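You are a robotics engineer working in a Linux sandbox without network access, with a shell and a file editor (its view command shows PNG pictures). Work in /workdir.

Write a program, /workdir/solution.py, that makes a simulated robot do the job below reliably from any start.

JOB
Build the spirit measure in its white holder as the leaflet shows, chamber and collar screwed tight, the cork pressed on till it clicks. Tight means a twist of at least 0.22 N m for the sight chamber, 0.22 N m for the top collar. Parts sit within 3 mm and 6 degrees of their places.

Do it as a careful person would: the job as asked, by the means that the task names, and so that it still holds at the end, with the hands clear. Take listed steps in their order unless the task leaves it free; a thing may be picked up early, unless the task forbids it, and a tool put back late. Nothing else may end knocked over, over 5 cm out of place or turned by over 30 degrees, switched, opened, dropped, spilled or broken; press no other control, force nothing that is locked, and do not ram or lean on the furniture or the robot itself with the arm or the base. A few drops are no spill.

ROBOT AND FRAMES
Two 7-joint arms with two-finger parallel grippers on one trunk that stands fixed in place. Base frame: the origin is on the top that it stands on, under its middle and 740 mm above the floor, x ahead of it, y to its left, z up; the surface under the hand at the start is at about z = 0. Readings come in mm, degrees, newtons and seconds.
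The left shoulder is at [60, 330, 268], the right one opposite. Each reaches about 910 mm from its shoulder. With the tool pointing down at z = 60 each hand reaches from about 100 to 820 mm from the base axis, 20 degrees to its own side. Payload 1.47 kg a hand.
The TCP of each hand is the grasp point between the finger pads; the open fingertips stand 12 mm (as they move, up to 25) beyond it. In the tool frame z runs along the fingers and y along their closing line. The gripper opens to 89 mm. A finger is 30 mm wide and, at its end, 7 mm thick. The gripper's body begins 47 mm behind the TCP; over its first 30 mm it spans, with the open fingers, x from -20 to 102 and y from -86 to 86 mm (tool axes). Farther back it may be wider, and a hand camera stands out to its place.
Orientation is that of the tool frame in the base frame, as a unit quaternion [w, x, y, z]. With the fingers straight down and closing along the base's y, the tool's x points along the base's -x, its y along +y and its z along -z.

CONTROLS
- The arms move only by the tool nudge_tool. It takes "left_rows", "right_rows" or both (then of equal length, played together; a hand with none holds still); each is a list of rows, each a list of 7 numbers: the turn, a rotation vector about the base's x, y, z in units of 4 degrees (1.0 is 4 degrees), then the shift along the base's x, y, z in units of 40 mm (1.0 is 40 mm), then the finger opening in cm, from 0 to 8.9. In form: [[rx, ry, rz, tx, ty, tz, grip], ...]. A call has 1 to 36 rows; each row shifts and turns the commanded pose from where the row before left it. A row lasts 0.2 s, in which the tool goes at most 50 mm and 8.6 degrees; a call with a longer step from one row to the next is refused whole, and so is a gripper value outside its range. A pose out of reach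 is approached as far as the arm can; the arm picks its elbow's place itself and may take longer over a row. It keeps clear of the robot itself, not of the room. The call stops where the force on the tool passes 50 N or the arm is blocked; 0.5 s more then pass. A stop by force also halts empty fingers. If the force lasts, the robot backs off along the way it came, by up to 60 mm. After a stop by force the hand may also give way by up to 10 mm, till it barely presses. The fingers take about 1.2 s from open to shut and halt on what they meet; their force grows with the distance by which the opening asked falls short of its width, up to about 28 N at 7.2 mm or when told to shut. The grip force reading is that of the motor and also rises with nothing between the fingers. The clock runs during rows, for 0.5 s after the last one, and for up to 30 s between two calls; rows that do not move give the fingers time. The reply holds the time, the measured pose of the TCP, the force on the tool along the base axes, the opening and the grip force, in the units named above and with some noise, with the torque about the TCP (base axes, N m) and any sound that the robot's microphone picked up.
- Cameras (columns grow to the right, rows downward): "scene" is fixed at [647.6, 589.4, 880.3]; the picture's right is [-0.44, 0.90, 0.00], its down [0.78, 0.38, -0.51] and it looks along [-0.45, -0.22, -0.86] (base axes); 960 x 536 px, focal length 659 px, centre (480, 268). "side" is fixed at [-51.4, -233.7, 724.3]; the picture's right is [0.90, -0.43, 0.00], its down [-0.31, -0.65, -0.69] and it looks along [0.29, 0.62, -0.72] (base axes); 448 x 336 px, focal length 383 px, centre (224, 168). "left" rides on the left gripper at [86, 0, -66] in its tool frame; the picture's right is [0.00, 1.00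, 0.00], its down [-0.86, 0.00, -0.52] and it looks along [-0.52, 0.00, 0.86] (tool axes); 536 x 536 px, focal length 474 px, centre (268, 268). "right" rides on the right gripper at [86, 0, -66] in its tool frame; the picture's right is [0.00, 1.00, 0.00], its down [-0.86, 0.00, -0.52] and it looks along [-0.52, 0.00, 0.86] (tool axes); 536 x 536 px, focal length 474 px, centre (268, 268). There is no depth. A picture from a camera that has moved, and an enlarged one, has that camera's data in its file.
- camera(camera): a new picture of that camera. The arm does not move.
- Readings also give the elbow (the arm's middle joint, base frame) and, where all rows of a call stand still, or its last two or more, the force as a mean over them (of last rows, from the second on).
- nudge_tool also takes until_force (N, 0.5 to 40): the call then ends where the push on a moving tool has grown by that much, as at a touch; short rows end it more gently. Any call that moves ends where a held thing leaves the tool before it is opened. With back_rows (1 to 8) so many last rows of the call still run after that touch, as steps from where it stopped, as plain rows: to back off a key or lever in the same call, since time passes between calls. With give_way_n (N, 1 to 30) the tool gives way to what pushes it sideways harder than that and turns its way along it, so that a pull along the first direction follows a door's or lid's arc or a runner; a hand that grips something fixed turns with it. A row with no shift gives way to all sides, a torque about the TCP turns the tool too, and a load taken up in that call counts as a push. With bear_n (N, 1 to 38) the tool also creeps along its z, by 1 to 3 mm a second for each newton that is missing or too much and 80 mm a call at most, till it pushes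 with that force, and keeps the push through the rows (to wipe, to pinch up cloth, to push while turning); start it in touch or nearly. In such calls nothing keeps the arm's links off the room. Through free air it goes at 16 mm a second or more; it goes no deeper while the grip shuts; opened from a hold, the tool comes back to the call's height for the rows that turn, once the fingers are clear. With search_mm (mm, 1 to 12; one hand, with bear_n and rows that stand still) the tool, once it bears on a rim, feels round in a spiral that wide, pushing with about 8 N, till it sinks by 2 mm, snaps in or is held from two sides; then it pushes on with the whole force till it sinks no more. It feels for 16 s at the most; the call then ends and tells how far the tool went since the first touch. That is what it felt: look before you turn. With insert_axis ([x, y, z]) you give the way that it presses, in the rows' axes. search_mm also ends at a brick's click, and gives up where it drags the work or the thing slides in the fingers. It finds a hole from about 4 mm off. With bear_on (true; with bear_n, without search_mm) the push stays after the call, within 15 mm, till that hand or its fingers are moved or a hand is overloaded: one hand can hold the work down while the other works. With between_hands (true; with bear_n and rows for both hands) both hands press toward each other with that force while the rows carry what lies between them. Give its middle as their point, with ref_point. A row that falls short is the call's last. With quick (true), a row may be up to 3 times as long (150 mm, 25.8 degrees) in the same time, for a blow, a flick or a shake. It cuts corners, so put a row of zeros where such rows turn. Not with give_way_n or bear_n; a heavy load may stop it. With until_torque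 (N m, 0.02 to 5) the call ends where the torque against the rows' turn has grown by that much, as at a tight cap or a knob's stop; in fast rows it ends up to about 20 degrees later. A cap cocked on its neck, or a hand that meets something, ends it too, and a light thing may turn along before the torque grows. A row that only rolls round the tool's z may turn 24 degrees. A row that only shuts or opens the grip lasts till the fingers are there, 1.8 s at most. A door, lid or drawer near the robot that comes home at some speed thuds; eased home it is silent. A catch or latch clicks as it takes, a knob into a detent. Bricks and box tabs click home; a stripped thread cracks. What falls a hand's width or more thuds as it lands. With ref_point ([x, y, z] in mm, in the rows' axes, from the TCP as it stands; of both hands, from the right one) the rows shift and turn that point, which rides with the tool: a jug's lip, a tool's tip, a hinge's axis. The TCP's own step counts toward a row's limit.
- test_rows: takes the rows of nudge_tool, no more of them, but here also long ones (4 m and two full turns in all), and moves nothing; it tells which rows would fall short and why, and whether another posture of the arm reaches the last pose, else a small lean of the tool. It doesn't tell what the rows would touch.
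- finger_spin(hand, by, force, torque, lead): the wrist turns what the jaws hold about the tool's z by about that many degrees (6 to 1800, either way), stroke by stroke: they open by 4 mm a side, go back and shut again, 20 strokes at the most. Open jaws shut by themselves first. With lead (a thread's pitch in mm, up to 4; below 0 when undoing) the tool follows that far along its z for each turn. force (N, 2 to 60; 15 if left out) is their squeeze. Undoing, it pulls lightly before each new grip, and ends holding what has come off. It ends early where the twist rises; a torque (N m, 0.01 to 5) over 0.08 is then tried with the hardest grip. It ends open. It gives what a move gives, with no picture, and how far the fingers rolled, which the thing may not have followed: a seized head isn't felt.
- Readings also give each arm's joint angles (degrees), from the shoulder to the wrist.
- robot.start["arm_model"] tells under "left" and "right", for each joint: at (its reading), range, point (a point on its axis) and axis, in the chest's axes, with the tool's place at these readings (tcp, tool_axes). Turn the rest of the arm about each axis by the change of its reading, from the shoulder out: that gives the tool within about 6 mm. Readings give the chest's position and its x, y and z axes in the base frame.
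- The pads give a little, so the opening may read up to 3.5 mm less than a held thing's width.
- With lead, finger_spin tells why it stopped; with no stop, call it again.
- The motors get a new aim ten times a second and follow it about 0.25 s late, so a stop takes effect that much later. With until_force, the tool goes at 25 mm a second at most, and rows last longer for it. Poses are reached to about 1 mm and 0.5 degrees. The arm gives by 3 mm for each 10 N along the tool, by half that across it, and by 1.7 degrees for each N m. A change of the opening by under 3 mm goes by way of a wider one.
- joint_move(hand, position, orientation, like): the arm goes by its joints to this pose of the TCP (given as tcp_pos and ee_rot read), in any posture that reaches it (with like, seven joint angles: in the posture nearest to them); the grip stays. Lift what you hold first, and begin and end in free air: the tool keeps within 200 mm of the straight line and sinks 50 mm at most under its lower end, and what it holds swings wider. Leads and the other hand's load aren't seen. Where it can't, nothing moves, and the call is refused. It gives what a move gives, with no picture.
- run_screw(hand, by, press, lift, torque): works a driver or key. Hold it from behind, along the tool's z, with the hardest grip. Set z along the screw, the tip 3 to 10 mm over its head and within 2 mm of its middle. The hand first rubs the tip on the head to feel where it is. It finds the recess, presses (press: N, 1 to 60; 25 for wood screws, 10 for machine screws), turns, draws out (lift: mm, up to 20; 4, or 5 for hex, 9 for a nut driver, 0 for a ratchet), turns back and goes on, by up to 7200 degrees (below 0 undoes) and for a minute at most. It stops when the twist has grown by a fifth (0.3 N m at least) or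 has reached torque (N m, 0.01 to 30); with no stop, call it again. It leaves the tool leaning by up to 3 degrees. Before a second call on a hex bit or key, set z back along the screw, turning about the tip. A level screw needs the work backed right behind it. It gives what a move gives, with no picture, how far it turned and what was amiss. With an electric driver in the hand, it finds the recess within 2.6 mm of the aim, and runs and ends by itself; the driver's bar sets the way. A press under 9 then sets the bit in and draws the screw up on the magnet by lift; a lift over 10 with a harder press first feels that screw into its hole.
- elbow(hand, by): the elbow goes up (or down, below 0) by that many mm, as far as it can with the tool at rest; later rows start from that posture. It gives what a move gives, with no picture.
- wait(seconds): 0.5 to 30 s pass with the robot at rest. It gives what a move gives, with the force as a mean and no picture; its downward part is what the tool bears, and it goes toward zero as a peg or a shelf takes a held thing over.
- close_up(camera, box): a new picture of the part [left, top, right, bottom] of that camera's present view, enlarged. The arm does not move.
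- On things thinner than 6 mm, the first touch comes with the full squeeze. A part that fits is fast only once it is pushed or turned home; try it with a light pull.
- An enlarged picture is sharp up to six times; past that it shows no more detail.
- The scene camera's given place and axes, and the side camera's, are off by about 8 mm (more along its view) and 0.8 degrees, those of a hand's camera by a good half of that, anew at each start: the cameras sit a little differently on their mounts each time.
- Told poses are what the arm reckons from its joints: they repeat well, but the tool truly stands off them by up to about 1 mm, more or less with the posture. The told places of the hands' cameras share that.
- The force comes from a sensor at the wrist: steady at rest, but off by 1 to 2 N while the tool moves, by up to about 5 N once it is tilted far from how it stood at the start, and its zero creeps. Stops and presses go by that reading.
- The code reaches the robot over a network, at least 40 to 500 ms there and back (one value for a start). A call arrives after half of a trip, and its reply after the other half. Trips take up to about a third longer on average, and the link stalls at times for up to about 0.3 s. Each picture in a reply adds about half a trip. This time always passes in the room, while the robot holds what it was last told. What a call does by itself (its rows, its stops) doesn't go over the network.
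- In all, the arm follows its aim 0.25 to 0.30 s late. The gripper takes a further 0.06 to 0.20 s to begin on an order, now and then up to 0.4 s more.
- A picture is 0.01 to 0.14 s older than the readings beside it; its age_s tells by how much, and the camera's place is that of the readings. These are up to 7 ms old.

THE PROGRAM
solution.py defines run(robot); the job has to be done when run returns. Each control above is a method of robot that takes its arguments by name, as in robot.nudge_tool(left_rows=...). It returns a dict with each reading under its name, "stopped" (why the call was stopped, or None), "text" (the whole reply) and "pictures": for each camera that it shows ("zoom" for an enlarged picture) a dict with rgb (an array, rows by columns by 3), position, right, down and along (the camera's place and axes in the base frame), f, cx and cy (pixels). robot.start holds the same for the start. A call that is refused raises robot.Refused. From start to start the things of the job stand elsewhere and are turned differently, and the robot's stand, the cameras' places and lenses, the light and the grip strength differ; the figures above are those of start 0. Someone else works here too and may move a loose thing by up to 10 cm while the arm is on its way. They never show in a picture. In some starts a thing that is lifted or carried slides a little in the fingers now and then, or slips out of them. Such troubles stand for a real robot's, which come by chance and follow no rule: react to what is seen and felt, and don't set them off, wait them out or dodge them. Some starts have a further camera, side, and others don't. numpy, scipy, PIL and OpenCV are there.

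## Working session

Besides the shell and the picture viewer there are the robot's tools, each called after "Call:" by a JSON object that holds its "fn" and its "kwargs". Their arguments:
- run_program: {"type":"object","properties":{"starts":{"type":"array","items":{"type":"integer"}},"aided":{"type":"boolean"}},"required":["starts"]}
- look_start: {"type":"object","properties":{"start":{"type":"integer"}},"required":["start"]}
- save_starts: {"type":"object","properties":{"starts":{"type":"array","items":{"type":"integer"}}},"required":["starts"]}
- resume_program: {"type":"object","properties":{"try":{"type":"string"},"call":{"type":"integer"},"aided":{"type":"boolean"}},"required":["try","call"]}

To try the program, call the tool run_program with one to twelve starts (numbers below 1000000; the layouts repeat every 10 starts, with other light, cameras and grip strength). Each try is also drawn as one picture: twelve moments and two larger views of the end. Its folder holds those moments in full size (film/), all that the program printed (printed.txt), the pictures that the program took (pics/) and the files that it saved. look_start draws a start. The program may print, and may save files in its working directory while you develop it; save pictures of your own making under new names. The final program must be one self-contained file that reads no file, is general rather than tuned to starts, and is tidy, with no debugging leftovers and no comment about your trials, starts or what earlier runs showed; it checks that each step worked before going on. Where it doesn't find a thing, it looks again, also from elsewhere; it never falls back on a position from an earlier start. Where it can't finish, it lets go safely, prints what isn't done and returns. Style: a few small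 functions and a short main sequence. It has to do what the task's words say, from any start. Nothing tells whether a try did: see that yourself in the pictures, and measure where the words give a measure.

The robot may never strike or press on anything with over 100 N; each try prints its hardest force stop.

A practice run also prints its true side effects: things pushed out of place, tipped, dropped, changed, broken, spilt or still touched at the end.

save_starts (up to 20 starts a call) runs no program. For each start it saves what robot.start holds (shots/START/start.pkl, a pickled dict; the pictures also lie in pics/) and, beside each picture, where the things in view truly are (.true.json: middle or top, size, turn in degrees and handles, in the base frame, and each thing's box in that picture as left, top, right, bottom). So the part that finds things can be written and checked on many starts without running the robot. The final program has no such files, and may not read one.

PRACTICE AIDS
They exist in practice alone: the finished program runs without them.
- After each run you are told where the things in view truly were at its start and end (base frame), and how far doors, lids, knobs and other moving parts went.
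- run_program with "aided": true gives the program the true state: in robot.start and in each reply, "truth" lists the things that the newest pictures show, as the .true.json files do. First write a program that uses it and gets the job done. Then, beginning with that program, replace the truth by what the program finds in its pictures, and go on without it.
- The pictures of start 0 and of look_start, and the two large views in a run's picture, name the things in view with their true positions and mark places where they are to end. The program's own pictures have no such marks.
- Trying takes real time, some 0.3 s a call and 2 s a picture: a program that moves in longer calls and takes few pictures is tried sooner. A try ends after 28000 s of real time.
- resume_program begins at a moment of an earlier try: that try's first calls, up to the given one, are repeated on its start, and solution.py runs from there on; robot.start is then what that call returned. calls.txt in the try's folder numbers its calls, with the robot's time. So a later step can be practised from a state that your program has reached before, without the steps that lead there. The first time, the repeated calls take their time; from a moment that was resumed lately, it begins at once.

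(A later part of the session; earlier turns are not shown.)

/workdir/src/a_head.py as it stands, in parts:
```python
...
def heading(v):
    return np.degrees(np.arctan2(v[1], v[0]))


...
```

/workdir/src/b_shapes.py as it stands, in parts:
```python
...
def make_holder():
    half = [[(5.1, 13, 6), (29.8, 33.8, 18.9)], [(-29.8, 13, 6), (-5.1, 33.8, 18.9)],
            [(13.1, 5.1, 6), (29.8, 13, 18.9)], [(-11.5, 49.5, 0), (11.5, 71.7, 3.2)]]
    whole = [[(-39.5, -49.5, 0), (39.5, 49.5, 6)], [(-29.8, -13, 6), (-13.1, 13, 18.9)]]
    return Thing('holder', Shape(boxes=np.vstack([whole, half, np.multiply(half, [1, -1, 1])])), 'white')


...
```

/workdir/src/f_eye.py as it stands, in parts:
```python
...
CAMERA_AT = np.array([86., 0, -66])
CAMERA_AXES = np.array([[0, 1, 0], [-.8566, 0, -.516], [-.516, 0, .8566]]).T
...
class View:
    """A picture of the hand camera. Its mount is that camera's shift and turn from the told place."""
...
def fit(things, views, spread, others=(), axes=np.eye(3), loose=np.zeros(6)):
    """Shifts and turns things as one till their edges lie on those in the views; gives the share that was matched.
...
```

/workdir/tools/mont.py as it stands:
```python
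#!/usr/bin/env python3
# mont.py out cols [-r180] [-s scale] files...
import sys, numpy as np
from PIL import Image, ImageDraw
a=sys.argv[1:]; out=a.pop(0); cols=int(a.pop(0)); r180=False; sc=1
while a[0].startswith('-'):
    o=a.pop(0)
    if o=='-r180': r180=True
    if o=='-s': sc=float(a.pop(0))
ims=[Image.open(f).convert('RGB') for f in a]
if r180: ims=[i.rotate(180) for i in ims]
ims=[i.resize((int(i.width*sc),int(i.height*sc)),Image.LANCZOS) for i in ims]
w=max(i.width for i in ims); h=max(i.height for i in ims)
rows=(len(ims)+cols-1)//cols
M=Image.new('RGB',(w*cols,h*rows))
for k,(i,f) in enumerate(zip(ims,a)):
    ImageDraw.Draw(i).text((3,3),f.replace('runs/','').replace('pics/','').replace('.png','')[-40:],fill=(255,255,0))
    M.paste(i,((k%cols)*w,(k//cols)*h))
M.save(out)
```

```bash
cd /workdir; cat src/f_eye.py src/x_phys.py src/y1.py src/y2.py
```

```text
# ---------------------------------------------------------------- the hand camera

CAMERA_AT = np.array([86., 0, -66])
CAMERA_AXES = np.array([[0, 1, 0], [-.8566, 0, -.516], [-.516, 0, .8566]]).T


def sample(image, U):
    """Reads an image at the pixels U (rows by columns by 2)."""
    return cv2.remap(image, U.astype(np.float32), None, cv2.INTER_LINEAR, borderMode=cv2.BORDER_REPLICATE)


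def unhidden(P, eye, solids):
    """Which points can be seen from eye past these solids."""
    rays = P[:, None] + unit(eye - P)[:, None] * np.r_[.5:8:.5, 8:100:1.5][:, None]
    seen = np.ones(len(P), bool)
    for solid in solids:
        near = seen & (norm(np.cross(solid.middle - P, unit(eye - P)), axis=1) < solid.shape.size / 2)
        if not solid.shape.clear:
            seen[near] = ~solid.shape.inside(solid.local(rays[near])).any(1)
    return seen


class View:
    """A picture of the hand camera. Its mount is that camera's shift and turn from the told place."""

    def __init__(self, picture, hand, mount):
        self.rgb, self.f, self.centre = picture['rgb'], picture['f'], np.array([picture['cx'], picture['cy']]) - .5
        self.axes = Rot.from_matrix(np.transpose([picture['right'], picture['down'], picture['along']])).as_matrix()
        self.at, self.mount = hand.p + self.axes @ CAMERA_AXES.T @ CAMERA_AT, mount
        y, z = hand.gap / 2, tip(hand.gap)
        finger = [[(-15, y, z - 39), (15, y + 7.5, z)], [(-9, y + 3, z - 62), (9, y + 16, z - 12)]]
        self.fingers = [Thing('finger', Shape(boxes=np.multiply(finger, [1, k, 1])), R=hand.R, p=hand.p) for k in (1, -1)]
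        self.shades = cv2.GaussianBlur(np.log(self.rgb.astype(np.float32) + 25), (0, 0), 1.1)
        self.slopes = [cv2.Sobel(self.shades, -1, *order, scale=1 / 8) for order in ((1, 0), (0, 1))]

    @property
    def eye(self):
        return self.at + self.axes @ self.mount[:3]

    def project(self, P, change=np.zeros(6)):
        v = ((P - self.at) @ self.axes - self.mount[:3] - change[:3]) @ spin(self.mount[3:] + change[3:])
        return v[..., :2] / np.maximum(v[..., 2:], 1) * self.f + self.centre

    def shows(self, U):
        return np.all((U > 2) & (U < np.array(self.rgb.shape[1::-1]) - 3), -1)

    def outline(self, things, others, pace):
        """The edge points of things that should show here, and the edges' normals in the picture."""
        edges = [thing.shape.edges(thing.local(self.eye), pace) for thing in things]
        P = np.vstack([thing.world(points) for thing, (points, _) in zip(things, edges)])
        T = np.vstack([tangents @ thing.R.T for thing, (_, tangents) in zip(things, edges)])
        U = self.project(P)
        along = self.project(P + T) - U
        keep = self.shows(U) & (norm(along, axis=1) > .3 * np.median(norm(along, axis=1)))
        keep[keep] = unhidden(P[keep], self.eye, [*things, *others, *self.fingers])
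        return P[keep], unit(along[keep])[:, ::-1] * [1, -1]

    def crossings(self, U, N, reach):
        """Offsets and strengths of the clearest picture edges met along the normals N within reach pixels of U."""
        steps = np.arange(-reach, reach + .1, .5)
        gx, gy = (sample(slope, U[:, None] + steps[:, None] * N[:, None]) for slope in self.slopes)
        nx, ny = N.T[..., None, None]
        e = np.maximum(((gx * nx + gy * ny) ** 2 - 2 * (gy * nx - gx * ny) ** 2).sum(2), 0) + 1e-9
        peaks = (e == ndimage.maximum_filter1d(e, 5)) * e / (e + .012 ** 2) * np.sqrt(e / ndimage.maximum_filter1d(e, 17))
        best = np.argsort(-peaks, 1)[:, :7]
        return steps[best], np.take_along_axis(peaks, best, 1)


def settle(J, offsets, strengths, spread, now, tries):
    """The change of parameters that lays most model points on picture edges, and how well each point then lies."""
    prior = 1 / np.maximum(spread, 1e-4) ** 2
    steps = np.random.default_rng(0).normal(size=(tries, len(spread))) * spread * (np.arange(tries) > 0)[:, None]
    for blur in np.geomspace(max(np.abs(offsets).max() / 6, 2.5), 1.3, 14):
        pull = strengths * np.exp(-.5 * ((offsets - (steps @ J.T)[..., None]) / blur) ** 2)
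        weight = 1 / (pull.sum(2) + .15) / 9
        H = (J.T * (pull.sum(2) * weight)[:, None]) @ J + np.diag(prior)
        steps = np.linalg.solve(H, (((pull * offsets).sum(2) * weight) @ J - prior * now)[..., None])[..., 0]
    lie = pull.max(2)
    best = np.argmax(lie.mean(1) - .004 * ((steps + now) ** 2 * prior).sum(1))
    return steps[best], lie[best]


def fit(things, views, spread, others=(), axes=np.eye(3), loose=np.zeros(6)):
    """Shifts and turns things as one till their edges lie on those in the views; gives the share that was matched.

    spread says how far they may be off along and about the given axes, loose the same of the camera's mount.
    """
    def moved(P, x):
        return (P - pivot) @ (axes @ spin(x[3:6]) @ axes.T).T + pivot + axes @ x[:3]
    spread, total, lie = np.r_[spread, loose], np.zeros(12), [0]
    for reach, tries in ((50, 40), (14, 1), (6, 1)):
        pivot, rows = things[0].world(np.mean(things[0].hold) * UP), []
        for view in views:
            P, N = view.outline(things, others, max(.7, max(thing.shape.size for thing in things) / 60))
            if len(P) > 20:
                U = view.project(P)
                J = np.transpose([np.sum((view.project(moved(P, x), x[6:]) - U) * N, 1) * 100 for x in np.eye(12) / 100])
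                rows.append((J, *view.crossings(U, N, min(reach, 6 + int(2.5 * norm(J * spread, axis=1).max())))))
        if not rows:
            return 0.
        x, lie = settle(*map(np.vstack, zip(*rows)), spread, total, tries)
        total += x
        views[0].mount += x[6:]
        for thing in things:
            thing.p, thing.R = moved(thing.p, x), axes @ spin(x[3:6]) @ axes.T @ thing.R
    return float(np.mean(lie))


class Eye:
    """Takes the hand camera's pictures."""

    def __init__(self, hand):
        self.hand, self.mount = hand, np.zeros(6)
        self.lens = hand.robot.start['pictures'][hand.side]

    def wide(self):
        return View(self.hand.robot.camera(camera=self.hand.side)['pictures'][self.hand.side], self.hand, self.mount)

    def close(self, P, size):
        """A picture enlarged on what lies within size mm around P."""
        v = (P - self.hand.p - self.hand.R @ CAMERA_AT) @ self.hand.R @ CAMERA_AXES - self.mount[:3]
        half = np.clip(self.lens['f'] * size / 2 / v[2], 45, self.lens['cx'])
        middle = np.clip(self.lens['cx'] + self.lens['f'] * v[:2] / v[2], half, 2 * self.lens['cx'] - half)
        reply = self.hand.robot.close_up(camera=self.hand.side, box=np.r_[middle - half, middle + half].astype(int).tolist())
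        return View(reply['pictures']['zoom'], self.hand, self.mount)

    def facing(self, P, R, distance):
        """The tool pose with axes R that has P straight ahead of the camera."""
        return P - R @ (CAMERA_AT + distance * CAMERA_AXES[:, 2]), R

import pickle, time
np.set_printoptions(precision=2,suppress=True,linewidth=220)
LOG=[]
def draw(view,things,others,tag):
    im=(255*(view.rgb/255.)**.75).astype(np.uint8).copy()
    P,N=view.outline(things,others,1.2)
    for q in view.project(P): cv2.circle(im,tuple(np.round(q*16).astype(int)),12,(0,255,0),-1,cv2.LINE_AA,4)
    im=im[::-1,::-1,::-1].copy(); cv2.putText(im,tag,(3,14),0,.5,(0,255,255),1)
    draw.n+=1; cv2.imwrite(f'v{draw.n:03d}.jpg',im)
draw.n=0
_call=Hand.call
def call(self,control,**a):
    t=time.time()
    try: r=_call(self,control,**a)
    except self.robot.Refused as e: print('  REFUSED',control,a.get('like'),e); raise
    if control not in('camera','close_up'):
        extra=' | '.join(l for l in r['text'].split('\n') if l.split(':')[0] not in r or l.startswith('stopped') or l.startswith('sound'))
        print(f"  {r['t']:.1f} {control} {({k:v for k,v in a.items() if k not in('left_rows','right_rows','hand','position','orientation','like')})} p={self.p} lean={180-lean(self.R):.1f} yaw={heading(-self.R[:,0]):.0f} gap={self.gap} g={r[self.side+'_gripper_force']} F={self.force} T={self.torque}",('q=%s like %s'%(self.q.round(),np.round(a['like'])) if control=='joint_move' else ''),r['stopped'] or '',extra)
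    return r
Hand.call=call
def vfit(tag,things,views,spread,others=(),**k):
    p0=things[0].p.copy(); LOG.append((tag,[(t.name,t.p.copy(),t.R.copy()) for t in things],[(t.name,t.p.copy(),t.R.copy()) for t in others],[dict(rgb=v.rgb,f=v.f,centre=v.centre,axes=v.axes,at=v.at,mount=v.mount.copy(),fing=[(f.shape.boxes,f.R,f.p) for f in v.fingers]) for v in views],spread,k))
    m=fit(things,views,spread,others,**k); print(f'FIT {tag} v{draw.n+1} match {m:.2f} p={things[0].p} moved={things[0].p-p0} lean={lean(things[0].R):.1f} yaw={heading(things[0].R[:,0]):.1f}')
    for v in views: draw(v,things,others,f'{tag} {m:.2f}')
    return m
def grasp(part,R):
    z=tip(part.width); p=part.p-R@[9*np.clip(-3*R[2,0],-1,1),0,z-10]
    lowest=p[2]+R[2,2]*(z-4)-11*abs(R[2,0])-4
    return p+UP*(part.p[2]+part.hold[0]+1.5-lowest),R
def truth(hand):
    r=hand.robot.camera(camera='scene'); print('TRUTH',[(t['name'],t['centre'],t['size'],t['tilt'],t['yaw']) for t in r['truth'] if t['name'] in NAMES.values()])
NAMES={'valve body':'valve body','spring':'valve spring','plunger':'plunger','lower seal':'chamber seal','upper seal':'chamber seal','sight chamber':'sight chamber','top collar':'top collar','size ring':'size ring','cork':'bottle cork'}
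def setup(robot):
    room=Room(); holder=make_holder(); parts=make_parts(); room.things=[holder]+parts
    X=Room.CORNER[0]+np.arange(Room.CELLS[0])*4.; room.inland=np.tile((X-420)[:,None],(1,Room.CELLS[1]))
    hand=Hand(robot,'left',room); eye=Eye(hand)
    T={'valve body':(95,573.3,0),'spring':(357,609,0),'plunger':(362,548,0),'lower seal':(214,597,18),'upper seal':(214,677,18),'sight chamber':(308,305,0),'top collar':(228,280,0),'size ring':(192,466,0),'cork':(336,214,0)}
    for p in parts: p.p=np.array(T[p.name],float)
    parts[0].R=turn(2,54); holder.p=np.array([305.,450,0])
    return room,holder,parts,hand,eye
def pick(hand,eye,part):
    while True:
        opts=list(product(range(0,360,15),(0,10,20,30,-10,-20,-30,-40,-50))); gap=part.width+18
        hand.jaws(gap)
        i=hand.go([grasp(part,tool(*o)) for o in opts],[0 if not p else 4+abs(p)/20 for _,p in opts],80,gap,part); R=tool(*opts[i]); print('GRASP',part.name,opts[i])
        others=[t for t in hand.room.things if t is not part]
        views=[eye.close(part.middle,part.shape.size+20)]; sp=[2,2,1,0,0,3*(len(part.shape.boxes)>0)]
        vfit(part.name+' hover',[part],views,sp,others)
        p,R=grasp(part,R); hand.glide(p+retreat(R)*(part.shape.height-part.hold[0]+6),R)
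        views.append(eye.close(part.middle,part.shape.size+14)); vfit(part.name+' low',[part],views,np.multiply(sp,.5),others)
        p,R=grasp(part,R); hand.glide(p,R,4,until_force=4)
        hand.jaws(part.width-part.squeeze); part.p=part.p-R[:,1]*((part.p-hand.p)@R[:,1]); hand.held=part
        hand.glide(p+UP*12,pace=5); hand.glide(hand.aim[0]+retreat(R)*60)
        inhand(hand,eye,part)
        if not opts[i][1]: return
        spot=np.array([340.,560,0]); place(hand,part,spot,range(0,360,15),40)
        inhand(hand,eye,part); hand.glide(*onto(hand,part,spot+UP*10)); hand.glide(hand.aim[0]-UP*10.5,pace=1,until_force=3)
        hand.held=None; hand.jaws(gap); hand.glide(hand.aim[0]+retreat(hand.R)*80)
def inhand(hand,eye,part):
    vfit(part.name+' held',[part],[eye.close(part.middle,part.shape.size+14)],[1.5,.4,1.5,.5,3,3*(len(part.shape.boxes)>0)],axes=hand.R)
    print('   in tool',(part.p-hand.p)@hand.R)
def onto(hand,part,foot,yaw=0):
    Q=turn(2,yaw)@Rot.align_vectors([UP],[part.R[:,2]])[0].as_matrix()
    return foot+Q@(hand.p-part.p),Q@hand.R
def place(hand,part,foot,yaws,rise):
    return hand.go([onto(hand,part,foot,y) for y in yaws],None,rise,target=part)
def over(hand,eye,holder,parts,k):
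    part=parts[k]; stack=parts[:k] or [holder]; top=max(t.p[2]+t.shape.height for t in stack); axis=stack[0].p*[1,1,0]
    yaws=[heading(holder.R[:,0])-heading(part.R[:,0])] if k==0 else range(0,360,15)
    place(hand,part,axis+UP*(top+8),yaws,32)
    inhand(hand,eye,part)
    vfit('stack',stack,[eye.close(axis+UP*(top-(25 if k else 8)),90 if k else 130)],[1,1,.5,0,0,.5],[part]+([holder] if k else []))
    axis=stack[0].p*[1,1,0]
    hand.glide(*onto(hand,part,axis+UP*(top+4),heading(holder.R[:,0])-heading(part.R[:,0]) if k==0 else 0))
    return axis,top
def down(hand,part,z,pace=1.,force=4):
    while part.p[2]-z>.7:
        d=min(part.p[2]-z,36*pace)
        if not hand.glide(hand.aim[0]-UP*d,pace=pace,until_force=force): break
    print('   foot at',part.p)
def leave(hand,eye,holder,parts,k,rise=70):
    part=parts[k]; hand.held=None; hand.jaws(part.width+18); hand.glide(hand.aim[0]+UP*rise)
    vfit(part.name+' placed',[part],[eye.close(part.middle,part.shape.size+25)],[1,1,2,2,2,2*(k==0)],[holder]+parts[:k])
def calibrate(hand,eye,holder):
    views=[]
    for yaws,pitch,d in (((60,75,90),0,200),((120,150,165),0,220),((-150,-120),0,200),((-60,-45),-20,260)):
        hand.go([eye.facing(holder.p+UP*10,tool(y,pitch),d) for y in yaws]); views.append(eye.close(holder.p+UP*10,160))
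    vfit('holder',[holder],views,[3,3,.5,0,0,2],loose=[3,3,3,.4,.4,.4]); vfit('holder',[holder],views,[1,1,.5,0,0,2],loose=[1,1,1,.2,.2,.2]); print('mount',eye.mount)

_vi=View.__init__
def vi(self,picture,hand,mount):
    _vi(self,picture,hand,mount); print('   pic at',np.array(picture['position']),'minus tcp-derived',picture['position']-self.at,'rot',Rot.from_matrix(self.axes@CAMERA_AXES.T@hand.R.T).as_rotvec(degrees=True),'aim err',hand.p-hand.aim[0])
View.__init__=vi
def run(robot):
    room,holder,parts,hand,eye=setup(robot)
    try:
        right=Hand(robot,'right',room); right.go([(np.array([330.,-520,400]),tool(y)) for y in (90,120,150,180)]); hand.note(right.call('wait',seconds=.5))
        calibrate(hand,eye,holder)
        for _ in range(3): hand.call('wait',seconds=.5); eye.close(holder.p,150)
        for k in range(4):
            part=parts[k]; pick(hand,eye,part); over(hand,eye,holder,parts,k)
            if k<3: down(hand,part,part.seat-(1.5 if k==0 else 0))
            else:
                for z in (64,58,52,47):
                    down(hand,part,z); draw(eye.close(part.middle,70),[part],parts[:k],'seal at %d'%z)
            leave(hand,eye,holder,parts,k)
        truth(hand)
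        part=parts[4]; pick(hand,eye,part); over(hand,eye,holder,parts,4); down(hand,part,72,3); down(hand,part,50)
        draw(eye.close(part.middle,100),[part],parts[:4],'chamber down'); truth(hand)
    finally:
        pickle.dump(LOG,open('log.pkl','wb'))
def run(robot):
    room,holder,parts,hand,eye=setup(robot); D=[]
    try:
        right=Hand(robot,'right',room); right.go([(np.array([330.,-520,400]),tool(y)) for y in (90,120,150,180)]); hand.note(right.call('wait',seconds=.5))
        p0,R0=eye.facing(holder.p+UP*10,tool(-60),190); hand.go([(p0,R0)]); rng=np.random.default_rng(0)
        for k in range(16):
            if k<12: hand.glide(p0+rng.normal(size=3)*(6 if k<8 else .7),R0)
            else: hand.glide(p0+UP*10*(k%2),R0)
            z=robot.close_up(camera='left',box=[70,70,466,466])['pictures']['zoom']; D.append((z,hand.p,hand.R,hand.aim,hand.q))
        pickle.dump(D,open('noise.pkl','wb'))
        eye.mount[:]=[-2.43,1.39,1.3,-.35,-.27,.32]
        part=parts[3]; R=tool(-15); hand.jaws(56); hand.go([grasp(part,R)],None,60,56,part)
        for low,sq in ((1,3),(1,5),(-2,3),(-2,5),(1,8),(1,2)):
            part.p=np.array([214,597.3,18]); part.R=np.eye(3)
            vfit('seal',[part],[eye.close(part.middle,60)],[2,2,.1,0,0,0])
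            p=part.p+UP*(low+tip(36)); hand.glide(p,R,6,until_force=4); hand.jaws(39.2-sq); hand.call('wait',seconds=.5)
            draw(eye.close(part.middle,70),[part],[],f'grip {low} {sq}')
            hand.glide(p+UP*3,pace=1); hand.glide(p+UP*15,pace=3); part.p=part.p+UP*15
            draw(eye.close(part.middle,80),[part],[],f'lift {low} {sq}')
            hand.glide(p+UP*.5,pace=3); hand.jaws(56); hand.glide(p+UP*30)
    finally:
        pickle.dump(LOG,open('log.pkl','wb'))
```

```bash
cd /workdir; python3 tools/mont.py /tmp/m1.jpg 3 -s 0.8 runs/010_start1/v00[1-9].jpg; python3 tools/mont.py /tmp/m2.jpg 3 -s 0.8 runs/010_start1/v01[0-8].jpg
```

```text
(no output)
```

View /tmp/m1.jpg

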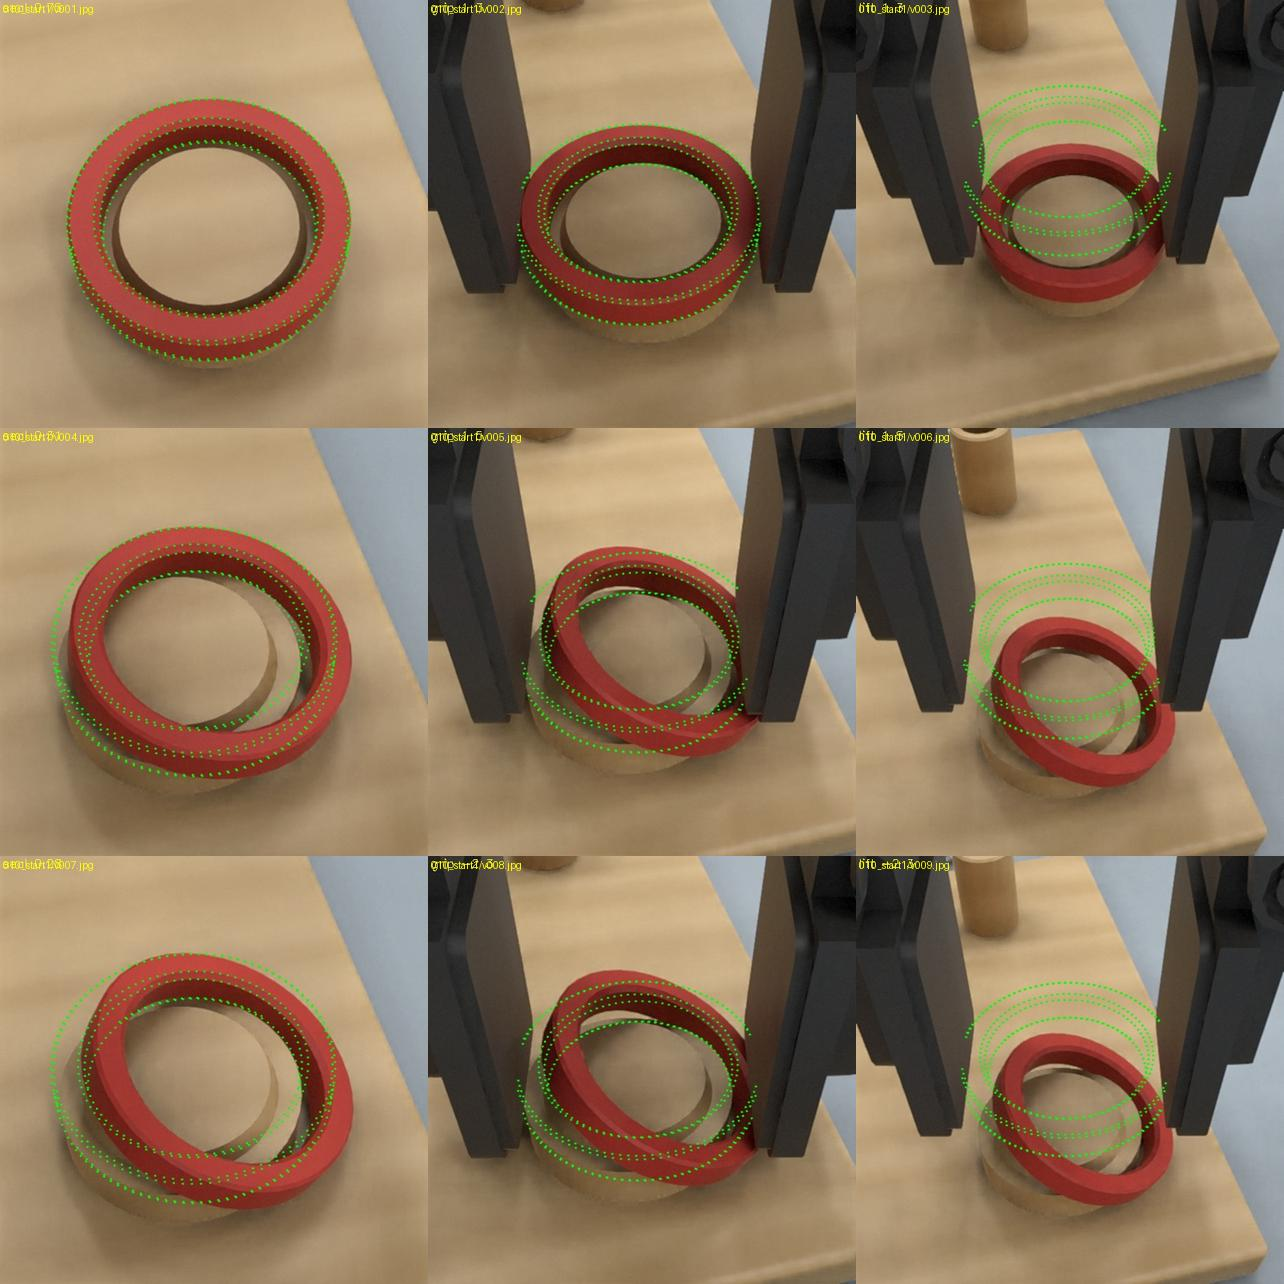

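View /tmp/m2.jpg

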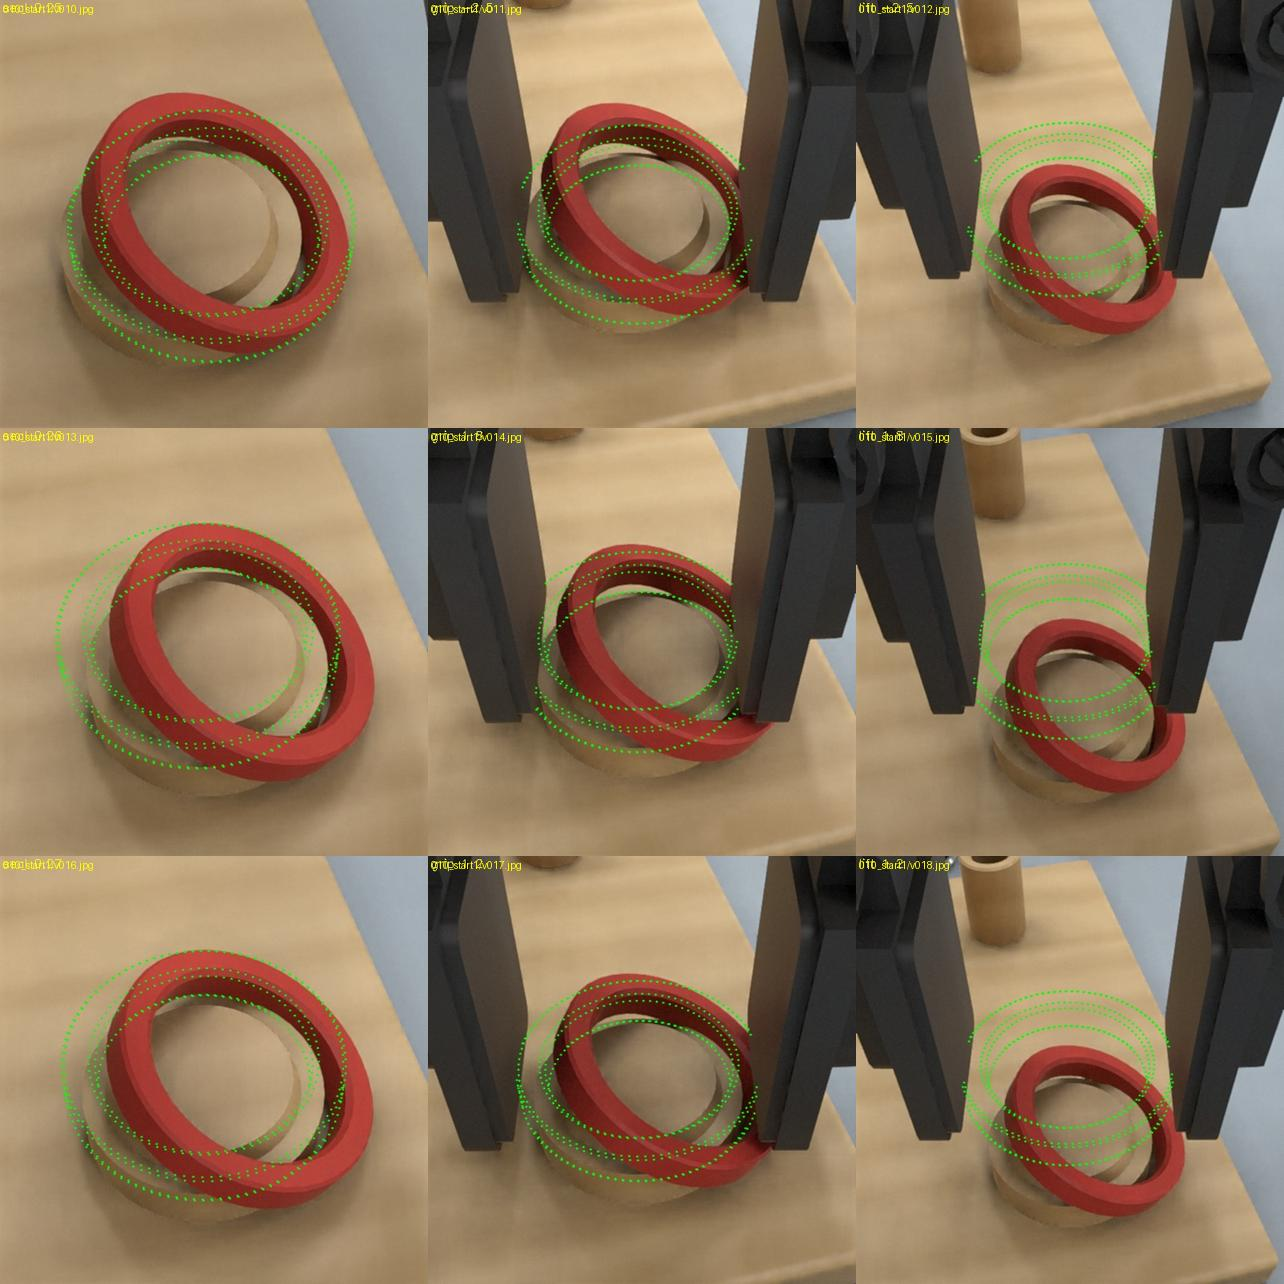

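```bash
cd /workdir; cat runs/006_start1/solution.py | head -80; cat runs/006_start1/printed.txt | cut -c1-260 | head -70; ls runs/006_start1 runs/006_start1/pics | head -80
```

```text
import numpy as np, pickle
from PIL import Image
from scipy.spatial.transform import Rotation as Rot

def rot(q): return Rot.from_quat([q[1],q[2],q[3],q[0]])
def quat(r):
    x,y,z,w=r.as_quat(); return [float(w),float(x),float(y),float(z)]
DOWN=Rot.from_quat([0,1,0,0])
def tool(yaw=0,pitch=0,roll=0):
    # pitch>0: fingers point toward tool -x (the camera leans flatter)
    return Rot.from_euler('z',yaw,degrees=True)*Rot.from_euler('y',-pitch,degrees=True)*Rot.from_euler('x',roll,degrees=True)*DOWN
class Bot:
    def __init__(s,robot):
        s.r=robot; s.last=robot.start; s.grip={'left':8.9,'right':8.9}; s.log=[]
    def pose(s,h='left'):
        return np.array(s.last[h+'_tcp_pos']),rot(s.last[h+'_ee_rot'])
    def call(s,name,**k):
        r=getattr(s.r,name)(**k)
        if 'left_tcp_pos' in r: s.last=r
        return r
    def rows(s,h,p,R,step=45,ang=8):
        p0,R0=s.pose(h)
        d=np.asarray(p,float)-p0; w=(R*R0.inv()).as_rotvec(degrees=True) if R is not None else np.zeros(3)
        n=max(1,int(np.ceil(max(np.linalg.norm(d)/step,np.linalg.norm(w)/ang))))
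        return [[*map(float,w/n/4),*map(float,d/n/40),s.grip[h]]]*n
    def go(s,p,R=None,h='left',step=45,ang=8,**k):
        rows=s.rows(h,p,R,step,ang)
        for i in range(0,len(rows),36):
            r=s.call('nudge_tool',**{h+'_rows':rows[i:i+36]},**k)
            if r['stopped']: break
        p1,R1=s.pose(h)
        print('go',h,np.round(p,1),'->',p1,'rot err',None if R is None else round(np.degrees((R*R1.inv()).magnitude()),2),r['stopped'],'F',r[h+'_contact_force'],'gap',r[h+'_finger_gap'],'q',r[h+'_joint angles'], list(r.get('pictures',{})))
        return r
    def jaws(s,g,h='left'):
        s.grip[h]=g/10
        r=s.call('nudge_tool',**{h+'_rows':[[0,0,0,0,0,0,g/10]]})
        print('jaws',g,r[h+'_finger_gap'],r[h+'_gripper_force'],r[h+'_contact_force'],r['stopped'])
        return r
    def pic(s,cam='left',tag=''):
        r=s.r.camera(camera=cam); p=r['pictures'][cam]
        s.log.append((tag,cam,p,s.last[(cam if cam in('left','right') else 'left')+'_tcp_pos'],s.last[(cam if cam in('left','right') else 'left')+'_ee_rot']))
        return p
    def zoom(s,cam,P,mm,tag=''):
        # zoom on world point
        if cam in('left','right'):
            p,R=s.pose(cam); c=p+R.apply([86,0,-66]); ax=R.apply([[0,1,0],[-.8565,0,-.5162],[-.5162,0,.8565]]); f=473.9;cx=cy=268
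        else:
            q=s.r.start['pictures'][cam]; c=q['position']; ax=np.array([q['right'],q['down'],q['along']]); f=q['f'];cx=q['cx'];cy=q['cy']
        v=ax@(np.asarray(P)-c); u=np.array([cx,cy])+f*v[:2]/v[2]; hw=f*mm/2/v[2]
        u=np.clip(u,hw,np.array([2*cx,2*cy])-hw)
        r=s.r.close_up(camera=cam,box=[int(u[0]-hw),int(u[1]-hw),int(u[0]+hw),int(u[1]+hw)]); z=r['pictures']['zoom']
        h=cam if cam in('left','right') else 'left'
        s.log.append((tag,cam,z,s.last[h+'_tcp_pos'],s.last[h+'_ee_rot']))
        return z
    def save(s): pickle.dump(s.log,open('log.pkl','wb'))
def turn(axis, deg):
    """Rotation matrices about a coordinate axis (0, 1 or 2) for an array of angles."""
    a = np.radians(np.asarray(deg, float))
    i, j = (axis + 1) % 3, (axis + 2) % 3
    M = np.zeros(a.shape + (3, 3))
    M[..., axis, axis] = 1
    M[..., i, i] = M[..., j, j] = np.cos(a)
    M[..., j, i] = np.sin(a)
    M[..., i, j] = -np.sin(a)
    return M

def unit(v):
    return v / np.maximum(np.linalg.norm(v, axis=-1, keepdims=True), 1e-9)

def wrap(deg):
    return (deg + 180) % 360 - 180

class Arm:
    def __init__(s, start, hand):
        m = start['arm_model'][hand]
        s.range = np.array(m['range'])
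        R, t = np.eye(3), np.array(start['chest position'], float)
        pts, axes = [], []
        for p, a, at in zip(np.array(m['point']), unit(np.array(m['axis'])), m['at']):
            pts.append(R @ p + t); axes.append(R @ a)
jm right [567. 135. 286.] [  24.   18.   20.  104.  -50.   19. -126.] [23.6, 18.0, 20.6, 103.9, -50.4, 19.3, -125.9] None cost 1.1
jm right [330. 161. 270.] [   5.   17.   37.  119.  -98.  -34. -120.] [5.2, 16.4, 35.9, 119.5, -97.3, -34.6, -121.3] None cost 1.1
jm left [330. 330. 230.] [-33. -47.  27. 151.  20.  74. 160.] [-33.8, -47.0, 27.6, 150.6, 20.4, 74.1, 159.9] None cost 0.8
jm left [330. 330. 230.] [-33. -47.  27. 151.  20.  74. 160.] [-33.8, -47.0, 27.5, 150.6, 20.4, 74.1, 159.8] None cost 0.0
jaws 89 88.8 0.0 [-0.2, 0.3, -0.2] None
jm left [330. 330. 230.] [-34. -47.  27. 151.  20.  74. 115.] [-32.5, -46.6, 26.5, 150.7, 19.6, 73.6, 115.4] None cost 0.3
jm left [330. 330. 230.] [-33. -47.  27. 151.  20.  74.  70.] [-31.7, -46.4, 25.9, 150.8, 19.2, 73.3, 71.1] None cost 0.3
jaws 89 88.8 0.0 [-0.2, 0.3, 0.1] None
jaws 45 44.4 0.1 [0.1, 0.2, 0.0] None
jaws 0 0.0 20.3 [-0.1, 0.2, 0.1] None
jm left [330. 330. 230.] [-33. -47.  27. 151.  20.  74. 116.] [-32.3, -46.5, 26.4, 150.8, 19.5, 73.5, 115.8] None cost 0.3
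jm left [330. 330. 230.] [-33. -47.  27. 151.  20.  74. 160.] [-33.9, -47.0, 27.6, 150.6, 20.4, 74.0, 159.8] None cost 0.3
jaws 40 40.0 0.0 [-0.4, 0.2, -0.3] None
jm left [357. 609. 140.] [-63.  -5.  20. 138.   2.  47. 135.] [-56.0, -4.9, 12.8, 138.0, 1.6, 46.6, 135.8] None cost 2.9
go left [357. 609.  50.] -> [358.3 608.3  51.5] rot err 0.56 None F [0.0, 0.6, 0.3] gap 40.0 q [-61.5, 7.7, 18.2, 141.7, -5.2, 31.1, 140.6] []
go left [357. 609.  20.] -> [356.4 610.3  23.9] rot err 0.32 None F [-2.9, -1.8, 11.9] gap 40.8 q [-60.6, 12.5, 16.3, 141.7, -7.4, 26.7, 142.2] []
jaws 19 20.0 4.1 [-2.7, -2.8, 14.9] None
jaws 14 15.6 4.3 [-2.6, 1.1, 12.1] None
jaws 19 19.2 0.1 [0.0, 0.0, 0.0] None
jaws 13 15.6 5.5 [-0.3, -1.3, 2.4] None
jaws 19 19.2 0.3 [-0.3, 0.1, 0.1] None
jaws 12 15.6 8.5 [-0.5, 1.2, 2.2] None
jaws 19 18.8 0.1 [0.8, -0.8, 2.5] None
jaws 10 15.6 14.9 [-0.1, -0.2, 0.6] None
jaws 19 18.4 0.2 [-0.3, -0.8, 2.5] None
jaws 7 15.6 20.7 [-0.6, 0.0, 0.2] None
go left [357. 609. 140.] -> [354.8 605.2 133.2] rot err 0.34 None F [-0.1, 0.3, -0.5] gap 15.6 q [-60.0, -4.8, 16.8, 139.0, 2.3, 45.7, 135.0] []
jm left [330. 330. 230.] [-33. -47.  27. 151.  20.  74. 160.] [-33.6, -47.1, 27.4, 150.8, 20.5, 73.8, 159.9] None cost 0.6
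jm left [317. 341. 204.] [-54. -27.  28. 144.  31.  89.  95.] [-52.0, -26.0, 26.0, 144.1, 30.4, 88.0, 95.6] None cost 0.9
jm left [330. 370. 230.] [-75.  -6.  28. 137.  41. 103.  30.] [-70.3, -5.7, 23.8, 137.4, 41.3, 103.1, 30.3] None cost 0.9
jm left [323. 484. 144.] [-67.  -5.  22. 138.  22.  75.  83.] [-66.8, -5.2, 21.8, 137.5, 21.9, 75.1, 82.6] None cost 3.1
jm left [357. 609. 140.] [-63.  -5.  20. 138.   2.  47. 135.] [-70.0, -5.3, 26.7, 137.9, 3.2, 46.9, 134.2] None cost 3.1
go left [357. 609.  30.] -> [357.2 609.5  29.8] rot err 0.2 None F [-0.2, 0.0, -0.3] gap 15.6 q [-63.6, 11.6, 19.4, 141.8, -8.3, 27.6, 142.8] []
go left [357. 609.  20.] -> [357.3 610.   25.2] rot err 0.36 None F [-4.7, -2.1, 12.7] gap 15.6 q [-63.1, 12.4, 18.8, 141.8, -9.0, 26.7, 143.7] []
jaws 35 34.4 0.0 [-0.1, 0.1, -0.2] None
go left [357. 609. 140.] -> [357.6 608.3 135.7] rot err 0.4 None F [0.0, 0.1, 0.0] gap 34.4 q [-63.1, -4.7, 19.9, 138.4, 2.2, 45.7, 135.1] []
jaws 31 30.4 0.0 [0.1, 0.1, -0.4] None
jm left [362. 548. 164.] [-53. -14.  17. 143.   5.  51. 140.] [-52.0, -14.6, 15.9, 142.8, 5.0, 51.2, 140.1] None cost 2.6
go left [362. 548.  74.] -> [362.  548.6  74. ] rot err 0.56 None F [0.0, 0.0, -0.1] gap 30.4 q [-52.5, -2.0, 16.7, 148.1, 1.0, 34.0, 143.7] []
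go left [362. 548.  44.] -> [361.5 547.2  43.1] rot err 0.34 None F [-0.2, 0.5, -0.1] gap 30.4 q [-52.3, 3.2, 16.2, 149.4, -1.5, 27.4, 145.0] []
jaws 10 18.0 21.3 [-0.2, 0.3, 0.1] None
jaws 0 18.0 21.2 [0.1, 0.2, 0.0] None
go left [362. 548. 164.] -> [362.1 548.  164.5] rot err 0.26 None F [0.0, 0.2, -0.2] gap 18.0 q [-50.7, -14.2, 14.6, 142.5, 4.5, 51.5, 140.4] []
jm left [330. 330. 230.] [-33. -47.  27. 151.  20.  74. 160.] [-33.6, -47.1, 27.2, 150.8, 20.5, 73.9, 159.6] None cost 0.5
jm left [317. 341. 204.] [-54. -27.  28. 144.  31.  89.  95.] [-52.1, -26.3, 26.0, 144.2, 30.4, 88.1, 95.6] None cost 0.9
jm left [330. 370. 230.] [-75.  -6.  28. 137.  41. 103.  30.] [-71.3, -6.3, 24.8, 137.5, 41.3, 103.1, 30.3] None cost 0.9
jm left [322. 454. 158.] [-62. -10.  21. 140.  23.  77.  85.] [-60.5, -10.2, 19.1, 140.0, 22.9, 77.2, 85.4] None cost 3.2
jm left [362. 548. 164.] [-53. -14.  17. 143.   5.  51. 140.] [-52.3, -14.3, 16.2, 142.5, 4.9, 51.3, 140.6] None cost 3.2
go left [362. 548.  54.] -> [361.6 548.3  54.4] rot err 0.62 None F [-0.2, 0.3, 0.1] gap 18.0 q [-52.6, 1.3, 16.5, 149.0, -0.1, 29.8, 143.5] []
go left [362. 548.  44.] -> [362.  548.1  43.4] rot err 0.34 None F [-0.1, 0.3, -0.2] gap 18.0 q [-52.3, 3.2, 16.2, 149.4, -2.2, 27.2, 145.9] []
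jaws 26 25.6 0.1 [0.1, 0.3, 0.2] None
go left [362. 548. 164.] -> [362.1 547.9 164.6] rot err 0.36 None F [-0.1, 0.3, -0.2] gap 25.6 q [-50.7, -14.5, 14.7, 142.7, 4.4, 51.2, 140.9] []
jaws 64 63.6 0.0 [0.2, 0.1, 0.2] None
jm left [214. 597. 150.] [-60. -26.  -0. 155.  -0.  51. 120.] [-59.4, -26.2, -0.7, 155.7, -0.3, 50.3, 120.0] None cost 2.1
go left [214. 597.  60.] -> [214.6 597.   60.3] rot err 0.5 None F [-0.3, 0.1, -0.2] gap 63.6 q [-59.3, -10.9, -0.5, 160.9, -0.7, 30.5, 120.6] []
go left [214. 597.  30.] -> [213.8 596.8  30.2] rot err 0.38 None F [-0.1, -0.1, 1.2] gap 64.0 q [-59.1, -4.4, -1.0, 162.0, 0.1, 22.4, 120.2] []
jaws 43 43.6 2.5 [-1.0, -2.1, 9.5] None
jaws 38 38.8 3.0 [-0.5, -1.3, 11.4] None
jaws 43 42.4 0.1 [-0.1, 0.3, -0.1] None
jaws 37 38.8 4.8 [-0.1, 0.3, 0.3] None
jaws 43 43.2 0.0 [-0.1, 0.3, 0.1] None
jaws 36 38.0 0.1 [-0.4, 0.3, -0.4] None
jaws 43 43.2 0.1 [-0.3, 0.2, -0.1] None
jaws 34 38.8 13.0 [-0.5, 0.0, 2.4] None
jaws 43 42.8 0.0 [-0.1, 0.2, 0.1] None
jaws 31 34.0 7.6 [-0.7, -0.6, 2.5] None
jaws 43 42.8 0.1 [-0.1, 0.1, -0.4] None
jaws 37 37.2 0.7 [-0.1, 0.2, -0.1] None
go left [214. 597. 150.] -> [213.6 595.8 145.1] rot err 0.34 None F [0.0, 0.4, -0.4] gap 37.2 q [-59.0, -26.0, -1.0, 156.4, -0.6, 49.4, 120.3] []
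jm left [330. 330. 230.] [-33. -47.  27. 151.  20.  74. 160.] [-33.8, -47.5, 27.6, 150.9, 20.6, 73.8, 159.9] None cost 0.6
runs/006_start1:
calls.txt
film
film.png
log.pkl
pics
printed.txt
solution.py

runs/006_start1/pics:
000_left.json
000_left.png
000_right.json
000_right.png
000_scene.json
000_scene.png
000_side.json
000_side.png
007_zoom.json
007_zoom.png
012_zoom.json
012_zoom.png
014_zoom.json
014_zoom.png
017_zoom.json
017_zoom.png
018_zoom.json
018_zoom.png
022_zoom.json
022_zoom.png
023_left.json
023_left.png
043_zoom.json
043_zoom.png
046_zoom.json
046_zoom.png
050_zoom.json
050_zoom.png
068_zoom.json
068_zoom.png
071_zoom.json
071_zoom.png
075_zoom.json
075_zoom.png
091_zoom.json
091_zoom.png
095_zoom.json
095_zoom.png
098_zoom.json
098_zoom.png
102_zoom.json
102_zoom.png
105_zoom.json
105_zoom.png
110_zoom.json
110_zoom.png
112_zoom.json
112_zoom.png
116_zoom.json
116_zoom.png
134_zoom.json
134_zoom.png
137_zoom.json
137_zoom.png
141_zoom.json
141_zoom.png
159_zoom.json
159_zoom.png
161_zoom.json
161_zoom.png
167_zoom.json
167_zoom.png
186_zoom.json
186_zoom.png
188_zoom.json
188_zoom.png
193_zoom.json
193_zoom.png
207_zoom.json
207_zoom.png
```

```bash
cd /workdir; python3 tools/mont.py /tmp/m1.jpg 3 -r180 -s 0.8 runs/006_start1/pics/{091,095,098,102,105,110}_zoom.png
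cat src/[a-f]_*.py > /tmp/core.py
cat > an/noise.py <<'E'
import sys,pickle; sys.path.insert(0,'/tmp')
from core import *
np.set_printoptions(precision=2,suppress=True,linewidth=200)
D=pickle.load(open('/workdir/runs/010_start1/noise.pkl','rb'))
class H: pass
mount=np.array([-2.43,1.39,1.3,-.35,-.27,.32])
res={}
for z,p,R,aim,q in D:
    h=H(); h.p,h.R,h.gap=p,R,88.8
    Rp=Rot.from_matrix(np.transpose([z['right'],z['down'],z['along']])).as_matrix()@CAMERA_AXES.T
    pp=np.array(z['position'])-Rp@CAMERA_AT
    mean=lambda A,B: Rot.from_matrix([A,B]).mean().as_matrix()
    out=[]
    for name,(a,B) in dict(tcp=(p,R),pic=(pp,Rp),mix=(p,Rp),mix2=(pp,R),aim=aim,avg=((p+pp)/2,mean(R,Rp))).items():
        v=View(z,h,mount.copy()); v.axes=B@CAMERA_AXES; v.at=a+B@CAMERA_AT
        t=make_holder(); t.p=np.array([305.,450,0]); m=fit([t],[v],[2,2,0,0,0,1])
        res.setdefault(name,[]).append([*t.p[:2],heading(t.R[:,0]),m])
    print(p-aim[0],pp-p,Rot.from_matrix(R@aim[1].T).as_rotvec(degrees=True),Rot.from_matrix(Rp@R.T).as_rotvec(degrees=True),z.get('age_s'),res['tcp'][-1][:2]-np.array([305,450]),res['pic'][-1][:2]-np.array([305,450]))
for k,v in res.items(): print(k,np.mean(v,0),np.std(v,0))
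E
python3 an/noise.py
```

```text
[-0.33  0.47  0.3 ] [ 0.2  -0.25 -0.18] [ 0.21  0.14 -0.1 ] [-0.02 -0.11 -0.03] 0.031 [-0.38  0.51] [-0.04  0.27]
[ 0.19 -0.41 -0.32] [ 0.17  0.05 -0.3 ] [ 0.21  0.14 -0.1 ] [-0.02 -0.09 -0.03] 0.049 [-0.33  0.41] [-0.07  0.52]
[ 0.1   0.09 -0.53] [ 0.25 -0.04  0.08] [ 0.06  0.1  -0.1 ] [ 0.15 -0.03 -0.03] 0.041 [-0.57  0.36] [-0.27  0.55]
[-0.29 -0.49 -0.1 ] [ 0.15  0.02 -0.58] [ 0.26 -0.02 -0.1 ] [-0.08  0.07 -0.04] 0.029 [0.12 0.31] [-0.02  0.4 ]
[-0.33 -0.61 -0.18] [ 0.58 -0.06 -0.28] [ 0.06  0.1  -0.1 ] [ 0.12 -0.04 -0.02] 0.044 [-0.4   0.12] [0.17 0.34]
[-0.09 -0.06  0.24] [-0.23  0.15 -0.49] [ 0.21  0.14 -0.1 ] [-0.03 -0.08 -0.02] 0.036 [-0.08  0.25] [-0.3   0.52]
[-0.65  0.52 -0.08] [ 0.36 -0.45 -0.4 ] [ 0.06  0.1  -0.1 ] [ 0.13 -0.02 -0.01] 0.051 [-0.35  0.24] [-0.07  0.2 ]
[0.42 0.36 0.54] [ 0.11  0.26 -0.78] [ 0.21  0.14 -0.1 ] [-0.02 -0.1  -0.01] 0.039 [-0.15  0.14] [0.01 0.64]
[ 0.39 -0.19 -0.23] [ 0.29 -0.05 -0.28] [ 0.06  0.1  -0.1 ] [ 0.13 -0.04 -0.01] 0.044 [-0.43  0.21] [-0.14  0.48]
[-0.03 -0.01  0.19] [ 0.28 -0.07 -0.37] [ 0.21  0.14 -0.1 ] [-0.04 -0.08 -0.02] 0.033 [-0.39  0.43] [-0.06  0.43]
[ 0.13 -0.18  0.46] [ 0.16 -0.07 -0.38] [ 0.21  0.14 -0.1 ] [-0.04 -0.08 -0.03] 0.021 [-0.31  0.42] [-0.12  0.43]
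[-0.06 -0.48 -0.1 ] [ 0.27  0.13 -0.27] [ 0.21  0.14 -0.1 ] [-0.04 -0.09 -0.03] 0.023 [-0.47  0.43] [-0.11  0.58]
[ 0.32 -0.23  0.25] [ 0.28  0.03 -0.37] [ 0.21  0.14 -0.1 ] [-0.04 -0.09 -0.02] 0.038 [-0.43  0.49] [-0.08  0.58]
[-0.48  0.07 -0.55] [ 0.88 -0.45  0.11] [ 0.21  0.14 -0.1 ] [-0.02 -0.1  -0.03] 0.033 [-1.2   0.96] [-0.11  0.44]
[ 0.12 -0.13 -0.55] [ 0.16 -0.24 -0.01] [ 0.11  0.2  -0.1 ] [ 0.08 -0.12 -0.02] 0.051 [-0.56  0.46] [-0.22  0.36]
[-0.48 -0.63  0.25] [ 0.76  0.05 -0.3 ] [ 0.21  0.14 -0.1 ] [-0.03 -0.07 -0.02] 0.043 [-0.86  0.24] [-0.04  0.33]
tcp [304.58 450.37  -0.04   0.67] [0.29 0.19 0.04 0.02]
pic [304.91 450.44  -0.08   0.69] [0.11 0.12 0.03 0.02]
mix [304.69 450.4   -0.08   0.67] [0.26 0.2  0.03 0.02]
mix2 [304.8  450.42  -0.04   0.69] [0.14 0.19 0.04 0.02]
aim [304.89 450.2    0.07   0.66] [0.31 0.31 0.03 0.02]
avg [304.74 450.41  -0.06   0.68] [0.16 0.11 0.03 0.02]
```

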